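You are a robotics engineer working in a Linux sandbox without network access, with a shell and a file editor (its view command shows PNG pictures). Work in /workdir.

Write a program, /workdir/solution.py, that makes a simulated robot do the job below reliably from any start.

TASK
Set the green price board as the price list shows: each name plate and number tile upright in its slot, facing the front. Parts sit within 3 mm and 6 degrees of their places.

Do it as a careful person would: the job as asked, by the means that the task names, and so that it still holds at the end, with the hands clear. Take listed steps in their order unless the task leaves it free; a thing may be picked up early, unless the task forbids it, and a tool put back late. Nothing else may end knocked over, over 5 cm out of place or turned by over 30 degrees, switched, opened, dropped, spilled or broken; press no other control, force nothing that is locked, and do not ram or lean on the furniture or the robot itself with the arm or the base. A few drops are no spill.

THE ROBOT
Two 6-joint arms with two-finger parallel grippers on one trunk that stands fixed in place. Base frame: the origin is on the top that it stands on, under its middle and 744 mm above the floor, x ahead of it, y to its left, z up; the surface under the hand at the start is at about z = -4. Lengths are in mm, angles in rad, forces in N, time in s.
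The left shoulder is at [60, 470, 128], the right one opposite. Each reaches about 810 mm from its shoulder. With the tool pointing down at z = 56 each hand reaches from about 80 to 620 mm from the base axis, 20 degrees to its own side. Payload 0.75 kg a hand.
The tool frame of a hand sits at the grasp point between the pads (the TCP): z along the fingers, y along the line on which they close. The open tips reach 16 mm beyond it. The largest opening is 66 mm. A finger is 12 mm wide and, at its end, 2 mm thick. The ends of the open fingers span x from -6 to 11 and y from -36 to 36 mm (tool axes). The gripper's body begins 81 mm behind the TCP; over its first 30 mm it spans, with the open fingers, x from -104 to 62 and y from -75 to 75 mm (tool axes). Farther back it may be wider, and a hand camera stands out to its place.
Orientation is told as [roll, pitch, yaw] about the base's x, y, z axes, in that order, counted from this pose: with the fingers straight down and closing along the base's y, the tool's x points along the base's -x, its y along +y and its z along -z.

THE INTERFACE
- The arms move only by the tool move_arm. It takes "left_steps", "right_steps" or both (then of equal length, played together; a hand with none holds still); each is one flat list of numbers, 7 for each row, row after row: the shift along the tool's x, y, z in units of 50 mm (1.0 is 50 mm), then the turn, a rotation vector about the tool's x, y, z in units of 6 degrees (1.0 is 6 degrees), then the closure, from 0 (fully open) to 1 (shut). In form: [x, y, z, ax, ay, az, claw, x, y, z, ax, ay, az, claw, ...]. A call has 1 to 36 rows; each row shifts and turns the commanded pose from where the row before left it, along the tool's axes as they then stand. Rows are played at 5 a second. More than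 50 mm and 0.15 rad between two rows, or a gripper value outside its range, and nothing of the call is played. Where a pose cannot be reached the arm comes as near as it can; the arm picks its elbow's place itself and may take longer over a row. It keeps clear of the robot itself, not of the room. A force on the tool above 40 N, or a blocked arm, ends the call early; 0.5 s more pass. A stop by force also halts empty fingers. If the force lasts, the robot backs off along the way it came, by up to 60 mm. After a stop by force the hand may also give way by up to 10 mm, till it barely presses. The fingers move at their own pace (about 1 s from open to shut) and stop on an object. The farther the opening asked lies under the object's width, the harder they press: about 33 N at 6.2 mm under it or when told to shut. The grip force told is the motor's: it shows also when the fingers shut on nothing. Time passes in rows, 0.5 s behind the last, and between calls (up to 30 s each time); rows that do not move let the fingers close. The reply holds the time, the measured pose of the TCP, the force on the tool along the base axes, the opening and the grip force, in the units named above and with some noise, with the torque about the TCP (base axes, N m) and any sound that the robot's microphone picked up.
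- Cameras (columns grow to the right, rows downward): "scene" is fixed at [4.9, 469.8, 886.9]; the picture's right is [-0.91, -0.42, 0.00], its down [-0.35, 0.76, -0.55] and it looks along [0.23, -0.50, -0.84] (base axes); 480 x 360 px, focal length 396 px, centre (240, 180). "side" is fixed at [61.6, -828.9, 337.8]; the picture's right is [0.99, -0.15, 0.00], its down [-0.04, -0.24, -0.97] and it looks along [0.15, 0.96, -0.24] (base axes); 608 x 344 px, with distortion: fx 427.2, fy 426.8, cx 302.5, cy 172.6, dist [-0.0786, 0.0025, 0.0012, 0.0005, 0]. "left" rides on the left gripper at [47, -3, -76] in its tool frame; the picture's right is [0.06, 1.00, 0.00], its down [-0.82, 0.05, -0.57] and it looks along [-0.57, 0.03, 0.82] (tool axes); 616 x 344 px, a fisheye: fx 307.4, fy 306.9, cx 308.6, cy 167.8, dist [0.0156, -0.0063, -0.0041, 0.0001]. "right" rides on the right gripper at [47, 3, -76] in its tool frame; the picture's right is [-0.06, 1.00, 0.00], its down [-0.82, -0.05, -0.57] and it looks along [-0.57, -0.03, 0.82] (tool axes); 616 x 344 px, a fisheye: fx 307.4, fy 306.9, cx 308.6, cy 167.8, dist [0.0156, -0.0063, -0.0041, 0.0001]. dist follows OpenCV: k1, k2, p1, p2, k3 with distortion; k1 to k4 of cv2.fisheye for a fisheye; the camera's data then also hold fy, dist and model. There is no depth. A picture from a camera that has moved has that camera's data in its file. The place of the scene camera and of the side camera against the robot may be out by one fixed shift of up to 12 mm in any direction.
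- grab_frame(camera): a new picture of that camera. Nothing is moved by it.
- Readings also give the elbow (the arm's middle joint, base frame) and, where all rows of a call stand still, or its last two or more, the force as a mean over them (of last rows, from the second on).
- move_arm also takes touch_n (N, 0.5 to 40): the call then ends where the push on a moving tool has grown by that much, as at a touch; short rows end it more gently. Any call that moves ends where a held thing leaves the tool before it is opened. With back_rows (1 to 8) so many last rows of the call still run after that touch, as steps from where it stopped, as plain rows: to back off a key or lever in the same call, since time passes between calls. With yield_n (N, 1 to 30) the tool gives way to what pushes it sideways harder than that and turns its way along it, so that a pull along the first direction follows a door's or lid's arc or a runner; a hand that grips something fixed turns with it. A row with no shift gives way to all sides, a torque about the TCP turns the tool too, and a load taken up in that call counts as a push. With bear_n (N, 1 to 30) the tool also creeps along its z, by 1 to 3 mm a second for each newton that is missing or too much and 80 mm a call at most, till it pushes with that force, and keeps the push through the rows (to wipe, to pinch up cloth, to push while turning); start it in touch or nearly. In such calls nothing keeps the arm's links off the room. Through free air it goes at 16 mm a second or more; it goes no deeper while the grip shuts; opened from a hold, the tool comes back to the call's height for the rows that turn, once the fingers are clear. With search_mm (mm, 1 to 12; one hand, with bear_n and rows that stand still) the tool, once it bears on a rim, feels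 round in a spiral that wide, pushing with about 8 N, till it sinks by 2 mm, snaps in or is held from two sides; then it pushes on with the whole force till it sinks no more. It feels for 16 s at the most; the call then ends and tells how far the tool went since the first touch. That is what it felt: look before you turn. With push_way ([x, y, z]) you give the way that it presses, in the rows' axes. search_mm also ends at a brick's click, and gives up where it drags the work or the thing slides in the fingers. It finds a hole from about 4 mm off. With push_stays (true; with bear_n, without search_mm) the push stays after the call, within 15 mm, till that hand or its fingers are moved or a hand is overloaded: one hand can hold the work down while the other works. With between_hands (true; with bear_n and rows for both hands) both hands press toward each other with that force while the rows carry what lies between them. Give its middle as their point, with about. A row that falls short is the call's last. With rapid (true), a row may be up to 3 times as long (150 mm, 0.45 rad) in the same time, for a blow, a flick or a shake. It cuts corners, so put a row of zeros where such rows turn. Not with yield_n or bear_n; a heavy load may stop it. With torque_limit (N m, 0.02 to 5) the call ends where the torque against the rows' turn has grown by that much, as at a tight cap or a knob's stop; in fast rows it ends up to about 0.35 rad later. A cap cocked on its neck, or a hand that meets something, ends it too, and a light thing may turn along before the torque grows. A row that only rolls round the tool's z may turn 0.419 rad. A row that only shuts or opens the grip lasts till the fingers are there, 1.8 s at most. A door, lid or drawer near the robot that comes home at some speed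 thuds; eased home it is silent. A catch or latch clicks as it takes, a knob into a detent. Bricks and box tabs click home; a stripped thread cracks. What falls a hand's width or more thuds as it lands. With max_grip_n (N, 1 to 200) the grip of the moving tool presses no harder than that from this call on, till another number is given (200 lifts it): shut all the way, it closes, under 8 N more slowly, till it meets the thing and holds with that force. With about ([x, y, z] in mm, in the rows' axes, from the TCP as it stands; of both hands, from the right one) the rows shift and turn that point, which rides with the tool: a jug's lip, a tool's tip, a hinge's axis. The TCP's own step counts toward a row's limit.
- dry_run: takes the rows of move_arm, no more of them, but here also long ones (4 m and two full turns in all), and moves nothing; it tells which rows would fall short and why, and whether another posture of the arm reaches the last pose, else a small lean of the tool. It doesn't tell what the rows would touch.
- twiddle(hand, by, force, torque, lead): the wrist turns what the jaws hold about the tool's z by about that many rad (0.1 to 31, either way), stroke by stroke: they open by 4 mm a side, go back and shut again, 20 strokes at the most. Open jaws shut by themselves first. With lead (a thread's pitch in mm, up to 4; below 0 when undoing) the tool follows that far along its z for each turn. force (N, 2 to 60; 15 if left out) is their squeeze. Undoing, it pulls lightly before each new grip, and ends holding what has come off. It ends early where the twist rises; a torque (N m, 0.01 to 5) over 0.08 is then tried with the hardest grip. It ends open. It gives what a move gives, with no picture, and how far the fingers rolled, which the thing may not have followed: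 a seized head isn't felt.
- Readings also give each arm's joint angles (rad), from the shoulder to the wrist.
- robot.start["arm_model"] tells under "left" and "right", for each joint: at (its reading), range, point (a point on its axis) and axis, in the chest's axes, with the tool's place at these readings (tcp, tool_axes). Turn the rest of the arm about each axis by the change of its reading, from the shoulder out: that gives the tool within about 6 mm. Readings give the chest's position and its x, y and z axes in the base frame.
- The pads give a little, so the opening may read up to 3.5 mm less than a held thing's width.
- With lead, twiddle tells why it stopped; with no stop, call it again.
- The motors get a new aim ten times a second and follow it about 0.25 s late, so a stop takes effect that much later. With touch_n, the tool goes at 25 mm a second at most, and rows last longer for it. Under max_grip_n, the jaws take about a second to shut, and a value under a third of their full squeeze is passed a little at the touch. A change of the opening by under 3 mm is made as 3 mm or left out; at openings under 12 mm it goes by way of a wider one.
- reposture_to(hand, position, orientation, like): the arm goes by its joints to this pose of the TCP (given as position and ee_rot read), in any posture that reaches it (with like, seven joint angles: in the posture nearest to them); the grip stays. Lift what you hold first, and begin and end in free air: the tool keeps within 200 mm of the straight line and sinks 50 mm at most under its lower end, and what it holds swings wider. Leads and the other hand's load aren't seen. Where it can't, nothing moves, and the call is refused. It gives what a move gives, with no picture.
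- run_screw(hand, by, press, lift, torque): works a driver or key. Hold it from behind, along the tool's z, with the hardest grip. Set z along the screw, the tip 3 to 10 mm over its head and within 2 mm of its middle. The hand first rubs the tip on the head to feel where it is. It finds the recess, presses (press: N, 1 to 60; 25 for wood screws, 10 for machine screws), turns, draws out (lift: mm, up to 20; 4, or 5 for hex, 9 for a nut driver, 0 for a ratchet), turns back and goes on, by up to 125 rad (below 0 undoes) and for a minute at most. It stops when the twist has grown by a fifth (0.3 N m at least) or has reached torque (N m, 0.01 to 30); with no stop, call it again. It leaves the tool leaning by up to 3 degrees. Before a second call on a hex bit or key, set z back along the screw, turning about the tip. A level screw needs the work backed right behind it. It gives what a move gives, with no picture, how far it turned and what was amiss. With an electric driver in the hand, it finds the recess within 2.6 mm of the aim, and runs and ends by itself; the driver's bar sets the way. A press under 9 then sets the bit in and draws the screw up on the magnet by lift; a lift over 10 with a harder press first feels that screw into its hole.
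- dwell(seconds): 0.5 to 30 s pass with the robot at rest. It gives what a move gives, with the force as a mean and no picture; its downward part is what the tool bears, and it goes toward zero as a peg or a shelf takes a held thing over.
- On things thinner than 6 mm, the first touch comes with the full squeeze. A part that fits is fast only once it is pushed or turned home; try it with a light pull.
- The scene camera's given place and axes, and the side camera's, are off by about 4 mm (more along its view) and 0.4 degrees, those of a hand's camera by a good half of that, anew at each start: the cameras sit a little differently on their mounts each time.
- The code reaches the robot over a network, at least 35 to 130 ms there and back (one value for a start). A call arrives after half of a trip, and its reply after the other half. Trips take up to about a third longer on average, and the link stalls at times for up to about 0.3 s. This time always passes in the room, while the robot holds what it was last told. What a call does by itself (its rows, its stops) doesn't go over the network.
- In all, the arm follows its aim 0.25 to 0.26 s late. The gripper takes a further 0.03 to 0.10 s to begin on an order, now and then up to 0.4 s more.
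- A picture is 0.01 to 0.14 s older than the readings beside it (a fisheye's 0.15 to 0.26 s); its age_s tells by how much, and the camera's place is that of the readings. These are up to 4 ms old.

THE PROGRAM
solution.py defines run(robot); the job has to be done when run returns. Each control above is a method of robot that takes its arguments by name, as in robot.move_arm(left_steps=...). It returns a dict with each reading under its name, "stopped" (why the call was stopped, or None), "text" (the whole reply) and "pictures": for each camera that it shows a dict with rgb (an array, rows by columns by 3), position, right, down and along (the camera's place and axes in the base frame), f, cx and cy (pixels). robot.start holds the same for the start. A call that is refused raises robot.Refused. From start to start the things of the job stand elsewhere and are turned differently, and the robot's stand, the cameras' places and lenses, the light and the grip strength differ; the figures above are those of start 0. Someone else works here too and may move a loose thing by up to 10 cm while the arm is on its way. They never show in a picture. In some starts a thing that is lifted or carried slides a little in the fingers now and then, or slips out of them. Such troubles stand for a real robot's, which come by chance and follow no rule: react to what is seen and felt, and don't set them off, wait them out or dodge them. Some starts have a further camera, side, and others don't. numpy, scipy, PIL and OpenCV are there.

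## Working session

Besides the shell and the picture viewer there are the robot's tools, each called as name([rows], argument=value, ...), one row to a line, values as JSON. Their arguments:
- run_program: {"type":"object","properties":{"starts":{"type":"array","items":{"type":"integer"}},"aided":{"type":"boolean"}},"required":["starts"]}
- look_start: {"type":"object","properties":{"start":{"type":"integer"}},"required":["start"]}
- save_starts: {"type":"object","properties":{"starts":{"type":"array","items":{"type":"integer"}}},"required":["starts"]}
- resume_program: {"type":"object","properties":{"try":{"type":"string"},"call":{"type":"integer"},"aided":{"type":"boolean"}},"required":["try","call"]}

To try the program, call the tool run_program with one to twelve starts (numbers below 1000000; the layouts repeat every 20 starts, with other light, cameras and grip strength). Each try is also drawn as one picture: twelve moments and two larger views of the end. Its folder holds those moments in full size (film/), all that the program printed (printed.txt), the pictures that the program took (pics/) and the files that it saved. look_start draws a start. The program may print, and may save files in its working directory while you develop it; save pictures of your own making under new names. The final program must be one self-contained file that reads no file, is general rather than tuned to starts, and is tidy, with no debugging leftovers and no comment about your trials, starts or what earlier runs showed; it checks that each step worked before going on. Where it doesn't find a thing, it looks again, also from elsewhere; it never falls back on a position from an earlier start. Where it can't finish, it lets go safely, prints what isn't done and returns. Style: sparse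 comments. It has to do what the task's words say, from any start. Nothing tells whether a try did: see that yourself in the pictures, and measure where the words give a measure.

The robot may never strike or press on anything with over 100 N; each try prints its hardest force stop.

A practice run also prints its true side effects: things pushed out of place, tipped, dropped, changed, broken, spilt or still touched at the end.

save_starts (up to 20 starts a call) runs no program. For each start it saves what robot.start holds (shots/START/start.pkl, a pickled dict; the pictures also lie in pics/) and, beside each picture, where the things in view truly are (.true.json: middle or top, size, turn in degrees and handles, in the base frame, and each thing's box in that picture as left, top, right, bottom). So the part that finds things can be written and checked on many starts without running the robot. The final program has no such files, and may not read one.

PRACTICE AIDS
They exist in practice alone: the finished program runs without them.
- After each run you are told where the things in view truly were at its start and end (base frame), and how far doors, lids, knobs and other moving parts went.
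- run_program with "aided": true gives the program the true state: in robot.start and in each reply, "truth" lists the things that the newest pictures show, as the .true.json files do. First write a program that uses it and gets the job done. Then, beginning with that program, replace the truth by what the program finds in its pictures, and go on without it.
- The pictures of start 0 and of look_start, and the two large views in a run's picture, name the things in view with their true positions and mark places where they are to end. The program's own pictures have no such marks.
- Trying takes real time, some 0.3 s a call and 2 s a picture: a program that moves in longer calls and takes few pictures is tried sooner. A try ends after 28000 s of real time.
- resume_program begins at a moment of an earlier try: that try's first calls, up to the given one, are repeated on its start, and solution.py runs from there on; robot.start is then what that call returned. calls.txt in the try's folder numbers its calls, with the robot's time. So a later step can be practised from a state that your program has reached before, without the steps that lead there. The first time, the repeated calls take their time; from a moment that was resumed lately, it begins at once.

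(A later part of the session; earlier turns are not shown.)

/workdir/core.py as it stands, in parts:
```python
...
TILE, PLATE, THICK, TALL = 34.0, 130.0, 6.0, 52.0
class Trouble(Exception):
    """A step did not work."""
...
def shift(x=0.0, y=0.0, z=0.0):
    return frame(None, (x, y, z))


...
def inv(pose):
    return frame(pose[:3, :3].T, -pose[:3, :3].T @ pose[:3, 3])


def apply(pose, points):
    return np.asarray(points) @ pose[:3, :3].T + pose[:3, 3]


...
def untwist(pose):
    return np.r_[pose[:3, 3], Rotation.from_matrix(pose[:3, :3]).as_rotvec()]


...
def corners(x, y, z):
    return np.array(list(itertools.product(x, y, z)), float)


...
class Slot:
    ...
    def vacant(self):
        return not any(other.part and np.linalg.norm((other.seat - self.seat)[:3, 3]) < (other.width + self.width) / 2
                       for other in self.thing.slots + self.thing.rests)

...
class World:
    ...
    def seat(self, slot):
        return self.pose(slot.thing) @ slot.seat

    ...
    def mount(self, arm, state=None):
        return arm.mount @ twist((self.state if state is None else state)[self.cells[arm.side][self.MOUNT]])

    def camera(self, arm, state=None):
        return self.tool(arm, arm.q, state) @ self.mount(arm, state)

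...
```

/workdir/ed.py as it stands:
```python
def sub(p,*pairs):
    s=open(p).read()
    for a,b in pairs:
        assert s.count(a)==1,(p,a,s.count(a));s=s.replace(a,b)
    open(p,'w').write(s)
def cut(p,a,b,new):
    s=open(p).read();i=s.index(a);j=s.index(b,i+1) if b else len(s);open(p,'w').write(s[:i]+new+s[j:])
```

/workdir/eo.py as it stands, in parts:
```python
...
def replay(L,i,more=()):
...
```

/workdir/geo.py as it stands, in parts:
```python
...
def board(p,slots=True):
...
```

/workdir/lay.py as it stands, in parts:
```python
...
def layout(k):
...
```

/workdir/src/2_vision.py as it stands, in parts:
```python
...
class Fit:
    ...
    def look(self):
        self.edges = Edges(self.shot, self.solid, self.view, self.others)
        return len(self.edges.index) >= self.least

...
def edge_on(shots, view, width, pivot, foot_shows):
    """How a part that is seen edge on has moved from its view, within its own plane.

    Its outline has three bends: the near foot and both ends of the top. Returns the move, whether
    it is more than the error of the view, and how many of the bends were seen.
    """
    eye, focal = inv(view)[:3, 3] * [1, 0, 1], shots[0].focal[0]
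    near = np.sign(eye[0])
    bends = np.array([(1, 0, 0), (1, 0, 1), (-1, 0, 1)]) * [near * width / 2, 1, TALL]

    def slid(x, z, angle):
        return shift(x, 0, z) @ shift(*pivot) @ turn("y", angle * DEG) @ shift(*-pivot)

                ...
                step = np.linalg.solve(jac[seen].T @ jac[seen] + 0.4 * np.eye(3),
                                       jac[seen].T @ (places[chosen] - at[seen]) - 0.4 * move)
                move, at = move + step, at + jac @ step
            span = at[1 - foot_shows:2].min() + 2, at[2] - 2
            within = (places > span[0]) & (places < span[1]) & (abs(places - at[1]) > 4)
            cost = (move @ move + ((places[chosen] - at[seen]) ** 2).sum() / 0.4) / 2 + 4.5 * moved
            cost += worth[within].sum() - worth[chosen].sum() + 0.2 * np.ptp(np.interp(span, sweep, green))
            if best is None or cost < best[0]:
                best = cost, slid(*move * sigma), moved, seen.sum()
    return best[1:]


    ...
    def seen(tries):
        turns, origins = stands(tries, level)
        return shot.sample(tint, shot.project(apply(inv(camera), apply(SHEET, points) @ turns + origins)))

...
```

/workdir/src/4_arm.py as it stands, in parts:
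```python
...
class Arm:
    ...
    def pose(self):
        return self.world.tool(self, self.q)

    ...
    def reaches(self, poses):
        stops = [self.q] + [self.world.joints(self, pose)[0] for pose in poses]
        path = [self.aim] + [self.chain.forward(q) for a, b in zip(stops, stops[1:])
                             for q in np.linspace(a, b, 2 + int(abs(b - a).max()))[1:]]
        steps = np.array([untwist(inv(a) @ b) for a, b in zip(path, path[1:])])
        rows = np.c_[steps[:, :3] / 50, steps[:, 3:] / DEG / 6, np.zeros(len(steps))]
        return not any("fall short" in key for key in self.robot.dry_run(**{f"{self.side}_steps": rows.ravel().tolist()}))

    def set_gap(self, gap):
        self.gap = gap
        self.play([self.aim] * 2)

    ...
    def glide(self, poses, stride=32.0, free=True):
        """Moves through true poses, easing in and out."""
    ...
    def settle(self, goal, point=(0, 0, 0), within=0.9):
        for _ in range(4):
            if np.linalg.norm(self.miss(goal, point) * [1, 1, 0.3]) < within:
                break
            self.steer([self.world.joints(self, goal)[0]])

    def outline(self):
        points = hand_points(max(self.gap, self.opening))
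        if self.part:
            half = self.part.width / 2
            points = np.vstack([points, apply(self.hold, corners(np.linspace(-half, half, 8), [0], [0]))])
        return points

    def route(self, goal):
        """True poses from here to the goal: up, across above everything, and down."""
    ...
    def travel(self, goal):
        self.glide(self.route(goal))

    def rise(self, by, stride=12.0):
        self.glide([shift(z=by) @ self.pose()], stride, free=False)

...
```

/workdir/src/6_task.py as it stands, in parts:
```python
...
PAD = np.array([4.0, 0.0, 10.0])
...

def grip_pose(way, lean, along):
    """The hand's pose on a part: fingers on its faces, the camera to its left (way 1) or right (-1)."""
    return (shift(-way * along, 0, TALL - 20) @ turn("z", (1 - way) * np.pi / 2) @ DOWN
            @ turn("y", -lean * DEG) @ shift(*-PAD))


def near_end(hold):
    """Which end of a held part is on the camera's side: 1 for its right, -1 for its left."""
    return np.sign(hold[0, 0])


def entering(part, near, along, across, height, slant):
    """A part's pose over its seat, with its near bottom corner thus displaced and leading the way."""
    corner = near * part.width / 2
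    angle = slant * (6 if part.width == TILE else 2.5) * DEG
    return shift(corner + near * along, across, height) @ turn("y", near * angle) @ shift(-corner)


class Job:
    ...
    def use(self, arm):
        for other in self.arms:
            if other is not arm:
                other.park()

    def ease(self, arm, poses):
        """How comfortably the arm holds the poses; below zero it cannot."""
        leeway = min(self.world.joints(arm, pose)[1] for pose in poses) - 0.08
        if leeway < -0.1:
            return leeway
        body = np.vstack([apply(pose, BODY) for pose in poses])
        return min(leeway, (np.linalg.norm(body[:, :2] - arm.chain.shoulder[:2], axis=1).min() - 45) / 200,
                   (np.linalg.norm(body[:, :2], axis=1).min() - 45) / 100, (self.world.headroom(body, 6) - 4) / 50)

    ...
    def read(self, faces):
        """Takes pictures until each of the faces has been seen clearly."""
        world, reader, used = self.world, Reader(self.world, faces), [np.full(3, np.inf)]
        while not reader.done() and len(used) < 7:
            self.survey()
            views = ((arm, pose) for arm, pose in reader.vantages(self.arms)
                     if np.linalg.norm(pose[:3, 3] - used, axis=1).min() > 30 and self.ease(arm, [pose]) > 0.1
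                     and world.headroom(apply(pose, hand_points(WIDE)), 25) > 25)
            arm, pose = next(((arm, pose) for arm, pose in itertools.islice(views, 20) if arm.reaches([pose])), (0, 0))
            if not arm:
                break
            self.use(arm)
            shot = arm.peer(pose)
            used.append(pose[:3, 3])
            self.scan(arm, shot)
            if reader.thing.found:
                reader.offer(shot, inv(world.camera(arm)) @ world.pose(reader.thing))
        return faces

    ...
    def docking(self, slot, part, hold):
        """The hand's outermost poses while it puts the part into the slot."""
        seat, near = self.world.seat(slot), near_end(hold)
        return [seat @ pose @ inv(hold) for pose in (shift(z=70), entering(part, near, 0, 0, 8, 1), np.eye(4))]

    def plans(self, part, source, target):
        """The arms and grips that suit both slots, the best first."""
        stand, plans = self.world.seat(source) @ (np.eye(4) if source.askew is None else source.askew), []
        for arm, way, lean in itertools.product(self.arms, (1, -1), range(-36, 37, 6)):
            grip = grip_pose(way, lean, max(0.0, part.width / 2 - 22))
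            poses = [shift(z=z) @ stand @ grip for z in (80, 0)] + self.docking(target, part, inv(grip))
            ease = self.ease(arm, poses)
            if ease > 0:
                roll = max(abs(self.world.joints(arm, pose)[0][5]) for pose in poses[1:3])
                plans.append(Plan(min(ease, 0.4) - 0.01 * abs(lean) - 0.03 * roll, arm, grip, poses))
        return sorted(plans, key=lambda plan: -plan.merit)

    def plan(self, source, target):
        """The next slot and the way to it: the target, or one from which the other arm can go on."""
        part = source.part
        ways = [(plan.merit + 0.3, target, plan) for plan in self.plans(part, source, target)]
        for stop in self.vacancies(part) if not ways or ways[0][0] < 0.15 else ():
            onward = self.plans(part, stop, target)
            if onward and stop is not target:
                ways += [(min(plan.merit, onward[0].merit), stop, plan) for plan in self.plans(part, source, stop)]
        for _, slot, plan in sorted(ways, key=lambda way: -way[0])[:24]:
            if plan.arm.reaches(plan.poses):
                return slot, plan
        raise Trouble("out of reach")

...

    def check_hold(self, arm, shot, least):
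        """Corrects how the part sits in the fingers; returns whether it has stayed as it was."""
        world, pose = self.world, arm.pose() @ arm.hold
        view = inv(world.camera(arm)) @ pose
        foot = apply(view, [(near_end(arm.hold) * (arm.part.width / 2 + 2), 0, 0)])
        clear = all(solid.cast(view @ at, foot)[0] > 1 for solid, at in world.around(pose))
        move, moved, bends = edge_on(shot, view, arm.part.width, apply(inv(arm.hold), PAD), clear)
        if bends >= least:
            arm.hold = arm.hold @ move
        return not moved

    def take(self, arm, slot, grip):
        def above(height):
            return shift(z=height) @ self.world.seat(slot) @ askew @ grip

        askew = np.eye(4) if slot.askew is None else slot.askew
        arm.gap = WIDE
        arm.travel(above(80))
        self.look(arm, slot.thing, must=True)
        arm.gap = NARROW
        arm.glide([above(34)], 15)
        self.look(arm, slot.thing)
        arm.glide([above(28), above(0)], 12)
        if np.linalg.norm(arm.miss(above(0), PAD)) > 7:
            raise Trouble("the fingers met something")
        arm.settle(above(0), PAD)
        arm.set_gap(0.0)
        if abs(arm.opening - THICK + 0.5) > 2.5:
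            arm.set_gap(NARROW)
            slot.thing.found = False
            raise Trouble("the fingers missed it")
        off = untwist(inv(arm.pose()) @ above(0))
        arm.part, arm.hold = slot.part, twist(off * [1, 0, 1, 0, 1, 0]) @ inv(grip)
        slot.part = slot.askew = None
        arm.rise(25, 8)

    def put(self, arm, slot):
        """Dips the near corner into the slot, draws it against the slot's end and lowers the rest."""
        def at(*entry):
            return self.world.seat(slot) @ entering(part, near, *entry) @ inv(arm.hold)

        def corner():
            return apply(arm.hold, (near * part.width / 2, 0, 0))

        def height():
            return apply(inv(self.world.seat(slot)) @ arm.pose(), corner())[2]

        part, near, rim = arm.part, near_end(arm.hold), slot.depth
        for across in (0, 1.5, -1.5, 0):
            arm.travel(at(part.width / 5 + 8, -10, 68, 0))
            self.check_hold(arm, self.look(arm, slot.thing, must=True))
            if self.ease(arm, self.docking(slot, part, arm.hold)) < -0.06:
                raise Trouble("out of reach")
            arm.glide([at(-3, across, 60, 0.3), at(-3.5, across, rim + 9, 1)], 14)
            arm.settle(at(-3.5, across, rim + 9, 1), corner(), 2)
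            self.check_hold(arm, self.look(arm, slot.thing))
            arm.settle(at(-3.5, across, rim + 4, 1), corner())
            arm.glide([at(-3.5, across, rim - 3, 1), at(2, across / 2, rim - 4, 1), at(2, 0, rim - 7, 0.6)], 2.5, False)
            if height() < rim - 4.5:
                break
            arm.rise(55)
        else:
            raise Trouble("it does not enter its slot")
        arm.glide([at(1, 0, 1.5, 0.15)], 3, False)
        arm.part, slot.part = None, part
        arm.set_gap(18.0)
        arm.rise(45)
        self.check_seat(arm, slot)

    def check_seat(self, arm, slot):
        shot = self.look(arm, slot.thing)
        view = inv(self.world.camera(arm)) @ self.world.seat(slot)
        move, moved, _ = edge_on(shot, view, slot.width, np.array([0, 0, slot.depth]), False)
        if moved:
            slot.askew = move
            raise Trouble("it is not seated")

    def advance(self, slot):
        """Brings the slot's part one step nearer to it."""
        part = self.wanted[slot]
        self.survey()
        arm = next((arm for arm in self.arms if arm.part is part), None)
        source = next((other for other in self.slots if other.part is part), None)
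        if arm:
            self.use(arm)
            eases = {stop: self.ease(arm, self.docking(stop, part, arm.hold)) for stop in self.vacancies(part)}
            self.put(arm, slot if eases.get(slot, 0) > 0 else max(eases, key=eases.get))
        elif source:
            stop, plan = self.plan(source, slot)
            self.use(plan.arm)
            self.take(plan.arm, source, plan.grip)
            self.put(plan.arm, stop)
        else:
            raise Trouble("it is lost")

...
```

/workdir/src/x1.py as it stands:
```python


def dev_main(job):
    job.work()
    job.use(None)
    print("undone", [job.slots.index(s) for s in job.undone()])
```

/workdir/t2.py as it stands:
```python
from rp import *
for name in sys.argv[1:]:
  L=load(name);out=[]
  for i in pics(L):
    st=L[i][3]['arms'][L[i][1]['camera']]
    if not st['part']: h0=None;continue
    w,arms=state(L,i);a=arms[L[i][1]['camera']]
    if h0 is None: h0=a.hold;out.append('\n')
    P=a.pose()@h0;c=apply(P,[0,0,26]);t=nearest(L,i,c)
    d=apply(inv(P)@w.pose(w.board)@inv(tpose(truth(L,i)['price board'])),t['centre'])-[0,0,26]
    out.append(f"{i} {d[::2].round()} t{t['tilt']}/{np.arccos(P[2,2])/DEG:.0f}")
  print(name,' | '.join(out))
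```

```bash
cd /workdir
cat > e.py <<'E'
from ed import *
p='src/2_vision.py'
sub(p,('''best = cost, slid(*move * sigma), moved, seen.sum()''','''best = cost, slid(*move * sigma), moved, seen[1:].all() and (seen[0] or at[0] > at[1] - 8)'''),
('and how many of the bends were seen','and whether all the bends were seen'))
p='src/6_task.py'
cut(p,'    def check_hold','    def take','''    def check_hold(self, arm, slot):
        """Looks at the held part against changing backgrounds, to tell how it has slid in the fingers."""
        shots, part, near = [], arm.part, near_end(arm.hold)
        for along, across, height in ((12 + part.width / 5, -14, 76), (0, -9, 66), (14, 12, 70), (0, 8, 66)):
            arm.travel(self.world.seat(slot) @ entering(part, near, along, across, height, 0) @ inv(arm.hold))
            shots.append(self.look(arm, slot.thing, must=not shots))
            if len(shots) > 1:
                view = inv(self.world.mount(arm)) @ arm.hold
                move, _, sure = edge_on(shots[-2:], view, part.width, apply(inv(arm.hold), PAD), True)
                if sure:
                    break
        arm.hold = arm.hold @ move

''')
cut(p,'    def put(','    def advance','''    def put(self, arm, slot):
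        for across in (0, 1.5, -1.5):
            self.check_hold(arm, slot)
            if self.ease(arm, self.docking(slot, arm.part, arm.hold)) < -0.06:
                raise Trouble("out of reach")
            if self.insert(arm, slot, across):
                arm.part, slot.part = None, arm.part
                arm.set_gap(18.0)
                arm.rise(45)
                return self.check_seat(arm, slot)
            arm.rise(55)
        raise Trouble("it does not enter its slot")

    def insert(self, arm, slot, across):
        """Dips the near corner into the slot, draws it against the slot's end and lowers the rest."""
        def at(*entry):
            return self.world.seat(slot) @ entering(arm.part, near, *entry) @ inv(arm.hold)

        def press(*entry):
            arm.glide([at(*entry)], 4, free=False)
            return apply(inv(self.world.seat(slot)) @ arm.pose(), corner)[2]

        near, rim, draw = near_end(arm.hold), slot.depth, 2.0 * (slot in slot.thing.slots)
        corner = apply(arm.hold, (near * arm.part.width / 2, 0, 0))
        arm.glide([at(-3, across, 60, 0.3), at(-3.5, across, rim + 11, 1)], 14)
        arm.settle(at(-3.5, across, rim + 11, 1), corner, 2.5)
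        self.look(arm, slot.thing)
        arm.settle(at(-3.5, across, rim + 5, 1), corner)
        press(-3.5, across, rim - 3, 1)
        press(draw, across / 2, rim - 4, 1)
        entered = any(press(draw, sway, rim - 7, 0.6) < rim - 4.5 for sway in (0, 2, -2))
        return entered and any(press(along, 0, 1.5, 0.15) < 6.5 for along in (draw / 2, 0))

    def check_seat(self, arm, slot):
        shot = self.look(arm, slot.thing)
        view = inv(self.world.camera(arm)) @ self.world.seat(slot)
        move, moved, _ = edge_on([shot], view, slot.width, np.array([0, 0, slot.depth]), False)
        if moved:
            slot.askew = move
            raise Trouble("it is not seated")

''')
sub(p,('''def grip_pose(way, lean, along):
    """The hand's pose on a part: fingers on its faces, the camera to its left (way 1) or right (-1)."""
    return (shift(-way * along, 0, TALL - 20) @''','''def grip_pose(part, way, lean):
    """The hand's pose on a part: fingers on its faces, the camera to its left (way 1) or right (-1)."""
    along, depth = (0, 20) if part.width == TILE else (41, 17)
    return (shift(-way * along, 0, TALL - depth) @'''),
('grip_pose(way, lean, max(0.0, part.width / 2 - 22))','grip_pose(part, way, lean)'),
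('''    def ease(''','''    def reaches(self, arm, poses):
        self.use(arm)
        return arm.reaches(poses)

    def ease('''),('plan.arm.reaches(plan.poses)','self.reaches(plan.arm, plan.poses)'),
('''            arm, pose = next(((arm, pose) for arm, pose in itertools.islice(views, 20) if arm.reaches([pose])), (0, 0))
            if not arm:
                break
            self.use(arm)
''','''            arm, pose = next((view for view in itertools.islice(views, 20) if self.reaches(view[0], view[1:])), (0, 0))
            if not arm:
                break
'''),('''            self.use(plan.arm)
''',''),
('''        elif source:
''','''        elif not (source is slot or slot.vacant()):
            raise Trouble("the slot is taken")
        elif source:
'''))
sub('src/4_arm.py',('''            points = np.vstack([points, apply(self.hold, corners(np.linspace(-half, half, 8), [0], [0]))])''',
'''            points = np.vstack([points, apply(self.hold, corners(np.linspace(-half, half, 8), [0], [-half / 4]))])'''),
('''        self.glide(self.route(goal))
''','''        self.glide(self.route(goal) if np.linalg.norm(untwist(inv(self.pose()) @ goal) * np.repeat([1, 100], 3)) > 50 else [goal])
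'''))
E
python3 e.py; python3 build.py dev src/x1.py; python3 -c "import solution"
```

```text
(no output)
```

run_program(starts=[11,15,1,4], aided=true)

```text
start 11: the program ran to its end; ended at 677 s after 398 calls; force stops 0; side effects: none; picture: runs/012_start11/film.png
truly, at the start (base frame, mm): price board middle [345.0, 79.0, 57.0], turned -53.0 degrees; kiwi name plate middle [368.0, 374.0, 60.0], turned -97.0 degrees; number zero tile middle [262.0, -196.0, 30.0], turned -71.0 degrees; number seven tile middle [364.0, -210.0, 50.0], turned -71.0 degrees; number five tile middle [336.0, -268.0, 40.0], turned -71.0 degrees; avocado name plate middle [231.0, 391.0, 30.0], turned -97.0 degrees; number one tile middle [292.0, -283.0, 30.0], turned -71.0 degrees; number four tile middle [320.0, -225.0, 40.0], turned -71.0 degrees; number eight tile middle [379.0, -253.0, 50.0], turned -71.0 degrees; lime name plate middle [276.0, 385.0, 40.0], turned -97.0 degrees; number zero tile middle [277.0, -240.0, 30.0], turned -71.0 degrees; number five tile middle [351.0, -312.0, 40.0], turned -71.0 degrees; number nine tile middle [394.0, -296.0, 50.0], turned -71.0 degrees; number six tile middle [349.0, -166.0, 50.0], turned -71.0 degrees; number three tile middle [305.0, -181.0, 40.0], turned -71.0 degrees; tile holder middle [328.0, -246.0, 16.0], turned -71.0 degrees
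truly, at the end (base frame, mm): price board middle [345.0, 79.0, 57.0], turned -53.0 degrees; kiwi name plate middle [253.0, 117.0, 35.0], turned -53.0 degrees; number zero tile middle [403.0, 85.0, 99.0], turned -53.0 degrees; number seven tile middle [358.0, -20.0, 35.0], turned -53.0 degrees; number five tile middle [437.0, 41.0, 99.0], turned -53.0 degrees; avocado name plate middle [231.0, 391.0, 30.0], turned -97.0 degrees; number one tile middle [364.0, 55.0, 67.0], turned -53.0 degrees; number four tile middle [398.0, 10.0, 67.0], turned -52.0 degrees; number eight tile middle [423.0, -23.0, 67.0], turned -52.0 degrees; lime name plate middle [276.0, 385.0, 40.0], turned -97.0 degrees; number zero tile middle [324.0, 24.0, 35.0], turned -53.0 degrees; number five tile middle [383.0, -54.0, 35.0], turned -53.0 degrees; number nine tile middle [462.0, 8.0, 99.0], turned -53.0 degrees; lemon name plate middle [322.0, 380.0, 50.0], turned -97.0 degrees; plate holder middle [299.0, 383.0, 21.0], turned -97.0 degrees; number two tile middle [307.0, -327.0, 30.0], turned -71.0 degrees
4 the slot is taken
4 the slot is taken
4 the slot is taken
4 the slot is taken
4 the slot is taken
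4 the slot is taken
8 the slot is taken
8 the slot is taken
8 the slot is taken
8 the slot is taken
8 the slot is taken
8 the slot is taken
undone [4, 8]
calls 399 cpu 41

start 15: the program ran to its end; ended at 1002 s after 553 calls; force stops 0; side effects: none; picture: runs/012_start15/film.png
truly, at the start (base frame, mm): price board middle [304.0, 65.0, 56.0], turned 93.0 degrees; kiwi name plate middle [362.0, 368.0, 59.0], turned -88.0 degrees; number zero tile middle [223.0, -179.0, 29.0], turned -94.0 degrees; number seven tile middle [312.0, -231.0, 49.0], turned -94.0 degrees; number five tile middle [263.0, -274.0, 39.0], turned -94.0 degrees; avocado name plate middle [224.0, 363.0, 29.0], turned -88.0 degrees; number one tile middle [217.0, -271.0, 29.0], turned -94.0 degrees; number four tile middle [266.0, -228.0, 39.0], turned -94.0 degrees; number eight tile middle [309.0, -277.0, 49.0], turned -94.0 degrees; lime name plate middle [270.0, 365.0, 39.0], turned -88.0 degrees; number zero tile middle [220.0, -225.0, 29.0], turned -94.0 degrees; number five tile middle [260.0, -320.0, 39.0], turned -94.0 degrees; number nine tile middle [306.0, -323.0, 49.0], turned -94.0 degrees; number six tile middle [315.0, -185.0, 49.0], turned -94.0 degrees; number three tile middle [269.0, -182.0, 39.0], turned -94.0 degrees; price list middle [498.0, 42.0, 128.0], turned -89.0 degrees
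truly, at the end (base frame, mm): price board middle [304.0, 65.0, 56.0], turned 93.0 degrees; kiwi name plate middle [358.0, -17.0, 34.0], turned 93.0 degrees; number zero tile middle [352.0, 98.0, 34.0], turned 92.0 degrees; number seven tile middle [349.0, 154.0, 34.0], turned 94.0 degrees; number five tile middle [249.0, 149.0, 98.0], turned 93.0 degrees; avocado name plate middle [224.0, 363.0, 29.0], turned -88.0 degrees; number one tile middle [302.0, 96.0, 66.0], turned 93.0 degrees; number four tile middle [300.0, 151.0, 66.0], turned 93.0 degrees; number eight tile middle [297.0, 194.0, 66.0], turned 93.0 degrees; lime name plate middle [270.0, 365.0, 39.0], turned -88.0 degrees; number zero tile middle [252.0, 93.0, 98.0], turned 93.0 degrees; number five tile middle [347.0, 195.0, 34.0], turned 92.0 degrees; number nine tile middle [247.0, 190.0, 98.0], turned 93.0 degrees; lemon name plate middle [316.0, 366.0, 49.0], turned -88.0 degrees; plate holder middle [293.0, 366.0, 20.0], turned -88.0 degrees; number two tile middle [213.0, -317.0, 29.0], turned -94.0 degrees
4 the slot is taken
4 the slot is taken
4 the slot is taken
4 the slot is taken
4 the slot is taken
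4 the slot is taken
8 the slot is taken
8 the slot is taken
8 the slot is taken
8 the slot is taken
8 the slot is taken
8 the slot is taken
undone [4, 8]
calls 554 cpu 53

start 1: the program ran to its end; ended at 633 s after 383 calls; force stops 0; side effects: none; picture: runs/012_start1/film.png
truly, at the start (base frame, mm): price board middle [268.0, 47.0, 52.0], turned -109.0 degrees; kiwi name plate middle [379.0, 380.0, 55.0], turned -78.0 degrees; number zero tile middle [93.0, -187.0, 25.0], turned -84.0 degrees; number seven tile middle [190.0, -222.0, 45.0], turned -84.0 degrees; number five tile middle [149.0, -273.0, 35.0], turned -84.0 degrees; avocado name plate middle [244.0, 351.0, 25.0], turned -78.0 degrees; number one tile middle [103.0, -278.0, 25.0], turned -84.0 degrees; number four tile middle [144.0, -228.0, 35.0], turned -84.0 degrees; number eight tile middle [195.0, -268.0, 45.0], turned -84.0 degrees; lime name plate middle [289.0, 360.0, 35.0], turned -78.0 degrees; number zero tile middle [98.0, -233.0, 25.0], turned -84.0 degrees; number five tile middle [154.0, -319.0, 35.0], turned -84.0 degrees; number nine tile middle [200.0, -314.0, 45.0], turned -84.0 degrees; number six tile middle [184.0, -177.0, 45.0], turned -84.0 degrees; price list middle [512.0, -39.0, 125.0], turned -95.0 degrees; number three tile middle [139.0, -182.0, 35.0], turned -84.0 degrees
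truly, at the end (base frame, mm): price board middle [268.0, 47.0, 52.0], turned -109.0 degrees; kiwi name plate middle [249.0, 145.0, 30.0], turned -109.0 degrees; number zero tile middle [306.0, 2.0, 94.0], turned -109.0 degrees; number seven tile middle [193.0, -19.0, 30.0], turned -109.0 degrees; number five tile middle [288.0, -51.0, 94.0], turned -109.0 degrees; avocado name plate middle [244.0, 351.0, 25.0], turned -78.0 degrees; number one tile middle [259.0, 18.0, 62.0], turned -109.0 degrees; number four tile middle [241.0, -35.0, 62.0], turned -108.0 degrees; number eight tile middle [227.0, -75.0, 62.0], turned -108.0 degrees; lime name plate middle [289.0, 360.0, 35.0], turned -78.0 degrees; number zero tile middle [211.0, 34.0, 30.0], turned -109.0 degrees; number five tile middle [180.0, -59.0, 30.0], turned -109.0 degrees; number nine tile middle [275.0, -91.0, 94.0], turned -109.0 degrees; lemon name plate middle [334.0, 370.0, 45.0], turned -78.0 degrees; plate holder middle [312.0, 365.0, 16.0], turned -78.0 degrees; number two tile middle [109.0, -324.0, 25.0], turned -83.0 degrees
5 it does not enter its slot
6 it does not enter its slot
4 the slot is taken
4 the slot is taken
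4 the slot is taken
4 the slot is taken
4 the slot is taken
4 the slot is taken
8 the slot is taken
8 the slot is taken
8 the slot is taken
8 the slot is taken
8 the slot is taken
8 the slot is taken
undone [4, 8]
calls 384 cpu 35

start 4: the program ran to its end; ended at 484 s after 301 calls; force stops 0; side effects: none; picture: runs/012_start4/film.png
truly, at the start (base frame, mm): price board middle [280.0, 62.0, 58.0], turned -75.0 degrees; kiwi name plate middle [368.0, 355.0, 61.0], turned -114.0 degrees; number zero tile middle [301.0, -168.0, 31.0], turned -104.0 degrees; number seven tile middle [380.0, -234.0, 51.0], turned -104.0 degrees; number five tile middle [324.0, -268.0, 41.0], turned -104.0 degrees; avocado name plate middle [241.0, 412.0, 31.0], turned -114.0 degrees; number one tile middle [279.0, -257.0, 31.0], turned -104.0 degrees; number four tile middle [335.0, -224.0, 41.0], turned -104.0 degrees; number eight tile middle [369.0, -279.0, 51.0], turned -104.0 degrees; lime name plate middle [284.0, 393.0, 41.0], turned -114.0 degrees; number zero tile middle [290.0, -213.0, 31.0], turned -104.0 degrees; number five tile middle [313.0, -313.0, 41.0], turned -104.0 degrees; number nine tile middle [358.0, -324.0, 51.0], turned -104.0 degrees; number three tile middle [346.0, -179.0, 41.0], turned -104.0 degrees; number six tile middle [391.0, -190.0, 51.0], turned -104.0 degrees; price list middle [538.0, 88.0, 131.0], turned -96.0 degrees
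truly, at the end (base frame, mm): price board middle [280.0, 62.0, 58.0], turned -75.0 degrees; kiwi name plate middle [210.0, 132.0, 36.0], turned -75.0 degrees; number zero tile middle [239.0, 20.0, 36.0], turned -76.0 degrees; number seven tile middle [253.0, -34.0, 36.0], turned -75.0 degrees; number five tile middle [264.0, -75.0, 36.0], turned -75.0 degrees; avocado name plate middle [241.0, 412.0, 31.0], turned -114.0 degrees; number one tile middle [287.0, 33.0, 68.0], turned -75.0 degrees; number four tile middle [301.0, -21.0, 68.0], turned -75.0 degrees; number eight tile middle [312.0, -62.0, 68.0], turned -75.0 degrees; lime name plate middle [284.0, 393.0, 41.0], turned -114.0 degrees; number zero tile middle [336.0, 46.0, 100.0], turned -75.0 degrees; number five tile middle [350.0, -9.0, 100.0], turned -75.0 degrees; number nine tile middle [360.0, -49.0, 100.0], turned -76.0 degrees; lemon name plate middle [326.0, 374.0, 51.0], turned -114.0 degrees; plate holder middle [305.0, 384.0, 22.0], turned -114.0 degrees; number two tile middle [269.0, -302.0, 31.0], turned -104.0 degrees
4 the slot is taken
4 the slot is taken
4 the slot is taken
4 the slot is taken
4 the slot is taken
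4 the slot is taken
8 the slot is taken
8 the slot is taken
8 the slot is taken
8 the slot is taken
8 the slot is taken
8 the slot is taken
undone [4, 8]
calls 302 cpu 31
```

```bash
cd /workdir && wc -l src/*.py
```

```text
  129 src/1_geometry.py
  403 src/2_vision.py
  241 src/3_world.py
  195 src/4_arm.py
   92 src/5_reading.py
  291 src/6_task.py
   88 src/dev.py
    6 src/x1.py
   21 src/x2.py
   60 src/x3.py
 1526 total
```

```bash
cd /workdir && cat src/6_task.py
```

```text
# ---------------------------------------------------------------- the job

Plan = collections.namedtuple("Plan", "merit arm grip poses")
PAD = np.array([4.0, 0.0, 10.0])
# Hand poses (x, y, z, yaw, lean) from which the table is searched.
LOOKOUTS = [[(200, 340, 320, 0, -10), (210, 90, 300, -10, 5)],
            [(120, 230, 300, -10, -10), (130, 90, 300, -10, -8), (270, 90, 300, -10, 20)],
            [(250, 450, 320, -45, 0), (300, 300, 320, -20, 5), (300, 150, 320, 10, 15), (300, 40, 300, -30, 20)]]


def grip_pose(part, way, lean):
    """The hand's pose on a part: fingers on its faces, the camera to its left (way 1) or right (-1)."""
    along, depth = (0, 20) if part.width == TILE else (41, 17)
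    return (shift(-way * along, 0, TALL - depth) @ turn("z", (1 - way) * np.pi / 2) @ DOWN
            @ turn("y", -lean * DEG) @ shift(*-PAD))


def near_end(hold):
    """Which end of a held part is on the camera's side: 1 for its right, -1 for its left."""
    return np.sign(hold[0, 0])


def entering(part, near, along, across, height, slant):
    """A part's pose over its seat, with its near bottom corner thus displaced and leading the way."""
    corner = near * part.width / 2
    angle = slant * (6 if part.width == TILE else 2.5) * DEG
    return shift(corner + near * along, across, height) @ turn("y", near * angle) @ shift(-corner)


class Job:
    def __init__(self, robot):
        self.world = World()
        self.arms = [Arm(robot, side, self.world) for side in ("left", "right")]
        self.slots = [slot for thing in self.world.things for slot in thing.slots + thing.rests]
        self.wanted = {}

    def use(self, arm):
        for other in self.arms:
            if other is not arm:
                other.park()

    def reaches(self, arm, poses):
        self.use(arm)
        return arm.reaches(poses)

    def ease(self, arm, poses):
        """How comfortably the arm holds the poses; below zero it cannot."""
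        leeway = min(self.world.joints(arm, pose)[1] for pose in poses) - 0.08
        if leeway < -0.1:
            return leeway
        body = np.vstack([apply(pose, BODY) for pose in poses])
        return min(leeway, (np.linalg.norm(body[:, :2] - arm.chain.shoulder[:2], axis=1).min() - 45) / 200,
                   (np.linalg.norm(body[:, :2], axis=1).min() - 45) / 100, (self.world.headroom(body, 6) - 4) / 50)

    def prepare(self):
        for arm in self.arms:
            arm.align()
            arm.rise(max(0.0, 280 - arm.pose()[2, 3]), 32)
            arm.park()
            arm.calibrate()

    def missing(self):
        return [thing.name for thing in (*self.world.things, self.world.sheet) if not thing.found]

    def survey(self):
        """Looks over the table from more and more places, until everything is found."""
        for lookouts in LOOKOUTS:
            for arm in self.arms if self.missing() else ():
                self.use(arm)
                for lookout in lookouts:
                    self.scan(arm, arm.peer(arm.station(*lookout)))
        if self.missing():
            raise Trouble("not found: " + ", ".join(self.missing()))

    def scan(self, arm, shot):
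        """Brings the places up to date; returns the things that the shot confirms."""
        world = self.world
        seen = [thing for thing in world.things if thing.found and world.track(arm, shot, thing)]
        if arm.pose()[2, 3] > 200:
            seen += [thing for thing in world.things if not thing.found and world.discover(arm, shot, thing)]
        if world.board.found and arm.pose()[2, 3] > 170 and world.discover_sheet(arm, shot):
            seen.append(world.sheet)
        return seen

    def read(self, faces):
        """Takes pictures until each of the faces has been seen clearly."""
        world, reader, used = self.world, Reader(self.world, faces), [np.full(3, np.inf)]
        while not reader.done() and len(used) < 7:
            self.survey()
            views = ((arm, pose) for arm, pose in reader.vantages(self.arms)
                     if np.linalg.norm(pose[:3, 3] - used, axis=1).min() > 30 and self.ease(arm, [pose]) > 0.1
                     and world.headroom(apply(pose, hand_points(WIDE)), 25) > 25)
            arm, pose = next((view for view in itertools.islice(views, 20) if self.reaches(view[0], view[1:])), (0, 0))
            if not arm:
                break
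            shot = arm.peer(pose)
            used.append(pose[:3, 3])
            self.scan(arm, shot)
            if reader.thing.found:
                reader.offer(shot, inv(world.camera(arm)) @ world.pose(reader.thing))
        return faces

    def choose(self):
        """Gives each slot of the board the part whose lettering matches the list."""
        world = self.world
        stock = world.plates.slots + world.tiles.slots
        for _ in range(3):
            self.survey()
            listed = self.read(list_faces(world.sheet))
            for holder in (world.plates, world.tiles):
                for slot, face in zip(holder.slots, self.read([slot_face(slot) for slot in holder.slots])):
                    slot.part.face = face
            likeness = np.array([[face.likeness(slot.part.face) for slot in stock] for face in listed])
            pairs = zip(*linear_sum_assignment(-likeness))
            self.wanted = {world.board.slots[i]: stock[k].part for i, k in pairs if likeness[i, k] > 0.78}
            if len(self.wanted) == len(listed):
                break
            world.sheet.found = False

    def docking(self, slot, part, hold):
        """The hand's outermost poses while it puts the part into the slot."""
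        seat, near = self.world.seat(slot), near_end(hold)
        return [seat @ pose @ inv(hold) for pose in (shift(z=70), entering(part, near, 0, 0, 8, 1), np.eye(4))]

    def plans(self, part, source, target):
        """The arms and grips that suit both slots, the best first."""
        stand, plans = self.world.seat(source) @ (np.eye(4) if source.askew is None else source.askew), []
        for arm, way, lean in itertools.product(self.arms, (1, -1), range(-36, 37, 6)):
            grip = grip_pose(part, way, lean)
            poses = [shift(z=z) @ stand @ grip for z in (80, 0)] + self.docking(target, part, inv(grip))
            ease = self.ease(arm, poses)
            if ease > 0:
                roll = max(abs(self.world.joints(arm, pose)[0][5]) for pose in poses[1:3])
                plans.append(Plan(min(ease, 0.4) - 0.01 * abs(lean) - 0.03 * roll, arm, grip, poses))
        return sorted(plans, key=lambda plan: -plan.merit)

    def plan(self, source, target):
        """The next slot and the way to it: the target, or one from which the other arm can go on."""
        part = source.part
        ways = [(plan.merit + 0.3, target, plan) for plan in self.plans(part, source, target)]
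        for stop in self.vacancies(part) if not ways or ways[0][0] < 0.15 else ():
            onward = self.plans(part, stop, target)
            if onward and stop is not target:
                ways += [(min(plan.merit, onward[0].merit), stop, plan) for plan in self.plans(part, source, stop)]
        for _, slot, plan in sorted(ways, key=lambda way: -way[0])[:24]:
            if self.reaches(plan.arm, plan.poses):
                return slot, plan
        raise Trouble("out of reach")

    def vacancies(self, part):
        return [slot for slot in self.slots if slot.width == part.width and slot.vacant()]

    def look(self, arm, thing, must=False):
        """A picture from where the hand is, which has to agree with the known places."""
        shot = arm.shoot()
        seen = [other for other in self.world.things if self.world.track(arm, shot, other)]
        if must and thing not in seen:
            thing.found = False
        if self.missing():
            raise Trouble("no longer there: " + ", ".join(self.missing()))
        return shot

    def check_hold(self, arm, slot):
        """Looks at the held part against changing backgrounds, to tell how it has slid in the fingers."""
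        shots, part, near = [], arm.part, near_end(arm.hold)
        for along, across, height in ((12 + part.width / 5, -14, 76), (0, -9, 66), (14, 12, 70), (0, 8, 66)):
            arm.travel(self.world.seat(slot) @ entering(part, near, along, across, height, 0) @ inv(arm.hold))
            shots.append(self.look(arm, slot.thing, must=not shots))
            if len(shots) > 1:
                view = inv(self.world.mount(arm)) @ arm.hold
                move, _, sure = edge_on(shots[-2:], view, part.width, apply(inv(arm.hold), PAD), True)
                if sure:
                    break
        arm.hold = arm.hold @ move

    def take(self, arm, slot, grip):
        def above(height):
            return shift(z=height) @ self.world.seat(slot) @ askew @ grip

        askew = np.eye(4) if slot.askew is None else slot.askew
        arm.gap = WIDE
        arm.travel(above(80))
        self.look(arm, slot.thing, must=True)
        arm.gap = NARROW
        arm.glide([above(34)], 15)
        self.look(arm, slot.thing)
        arm.glide([above(28), above(0)], 12)
        if np.linalg.norm(arm.miss(above(0), PAD)) > 7:
            raise Trouble("the fingers met something")
        arm.settle(above(0), PAD)
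        arm.set_gap(0.0)
        if abs(arm.opening - THICK + 0.5) > 2.5:
            arm.set_gap(NARROW)
            slot.thing.found = False
            raise Trouble("the fingers missed it")
        off = untwist(inv(arm.pose()) @ above(0))
        arm.part, arm.hold = slot.part, twist(off * [1, 0, 1, 0, 1, 0]) @ inv(grip)
        slot.part = slot.askew = None
        arm.rise(25, 8)

    def put(self, arm, slot):
        for across in (0, 1.5, -1.5):
            self.check_hold(arm, slot)
            if self.ease(arm, self.docking(slot, arm.part, arm.hold)) < -0.06:
                raise Trouble("out of reach")
            if self.insert(arm, slot, across):
                arm.part, slot.part = None, arm.part
                arm.set_gap(18.0)
                arm.rise(45)
                return self.check_seat(arm, slot)
            arm.rise(55)
        raise Trouble("it does not enter its slot")

    def insert(self, arm, slot, across):
        """Dips the near corner into the slot, draws it against the slot's end and lowers the rest."""
        def at(*entry):
            return self.world.seat(slot) @ entering(arm.part, near, *entry) @ inv(arm.hold)

        def press(*entry):
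            arm.glide([at(*entry)], 4, free=False)
            return apply(inv(self.world.seat(slot)) @ arm.pose(), corner)[2]

        near, rim, draw = near_end(arm.hold), slot.depth, 2.0 * (slot in slot.thing.slots)
        corner = apply(arm.hold, (near * arm.part.width / 2, 0, 0))
        arm.glide([at(-3, across, 60, 0.3), at(-3.5, across, rim + 11, 1)], 14)
        arm.settle(at(-3.5, across, rim + 11, 1), corner, 2.5)
        self.look(arm, slot.thing)
        arm.settle(at(-3.5, across, rim + 5, 1), corner)
        press(-3.5, across, rim - 3, 1)
        press(draw, across / 2, rim - 4, 1)
        entered = any(press(draw, sway, rim - 7, 0.6) < rim - 4.5 for sway in (0, 2, -2))
        return entered and any(press(along, 0, 1.5, 0.15) < 6.5 for along in (draw / 2, 0))

    def check_seat(self, arm, slot):
        shot = self.look(arm, slot.thing)
        view = inv(self.world.camera(arm)) @ self.world.seat(slot)
        move, moved, _ = edge_on([shot], view, slot.width, np.array([0, 0, slot.depth]), False)
        if moved:
            slot.askew = move
            raise Trouble("it is not seated")

    def advance(self, slot):
        """Brings the slot's part one step nearer to it."""
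        part = self.wanted[slot]
        self.survey()
        arm = next((arm for arm in self.arms if arm.part is part), None)
        source = next((other for other in self.slots if other.part is part), None)
        if arm:
            self.use(arm)
            eases = {stop: self.ease(arm, self.docking(stop, part, arm.hold)) for stop in self.vacancies(part)}
            self.put(arm, slot if eases.get(slot, 0) > 0 else max(eases, key=eases.get))
        elif not (source is slot or slot.vacant()):
            raise Trouble("the slot is taken")
        elif source:
            stop, plan = self.plan(source, slot)
            self.take(plan.arm, source, plan.grip)
            self.put(plan.arm, stop)
        else:
            raise Trouble("it is lost")

    def undone(self):
        return [slot for slot in self.world.board.slots
                if slot not in self.wanted or slot.part is not self.wanted[slot] or slot.askew is not None]

    def turn_of(self, slot):
        """Tiles before plates, the lowest step first, and on a step towards the camera of the hand that fills it."""
        source = next((other for other in self.slots if other.part is self.wanted[slot]), None)
        plans = self.plans(self.wanted[slot], source, slot) if source else []
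        return slot.width, slot.seat[2, 3], slot.seat[0, 3] * (near_end(inv(plans[0].grip)) if plans else 1)

    def back_off(self):
        for arm in self.arms:
            with contextlib.suppress(Trouble):
                room = self.world.headroom(apply(arm.pose(), arm.outline()), 10)
                if room < 15:
                    arm.rise(20 - room)

    def work(self):
        self.prepare()
        self.choose()
        for slot in sorted(self.wanted, key=self.turn_of):
            for _ in range(6):
                try:
                    if slot in self.undone():
                        self.advance(slot)
                except Trouble as trouble:
                    self.trouble(slot, trouble)
                    self.back_off()

    def trouble(self, slot, trouble):
        print(self.slots.index(slot), trouble)
```

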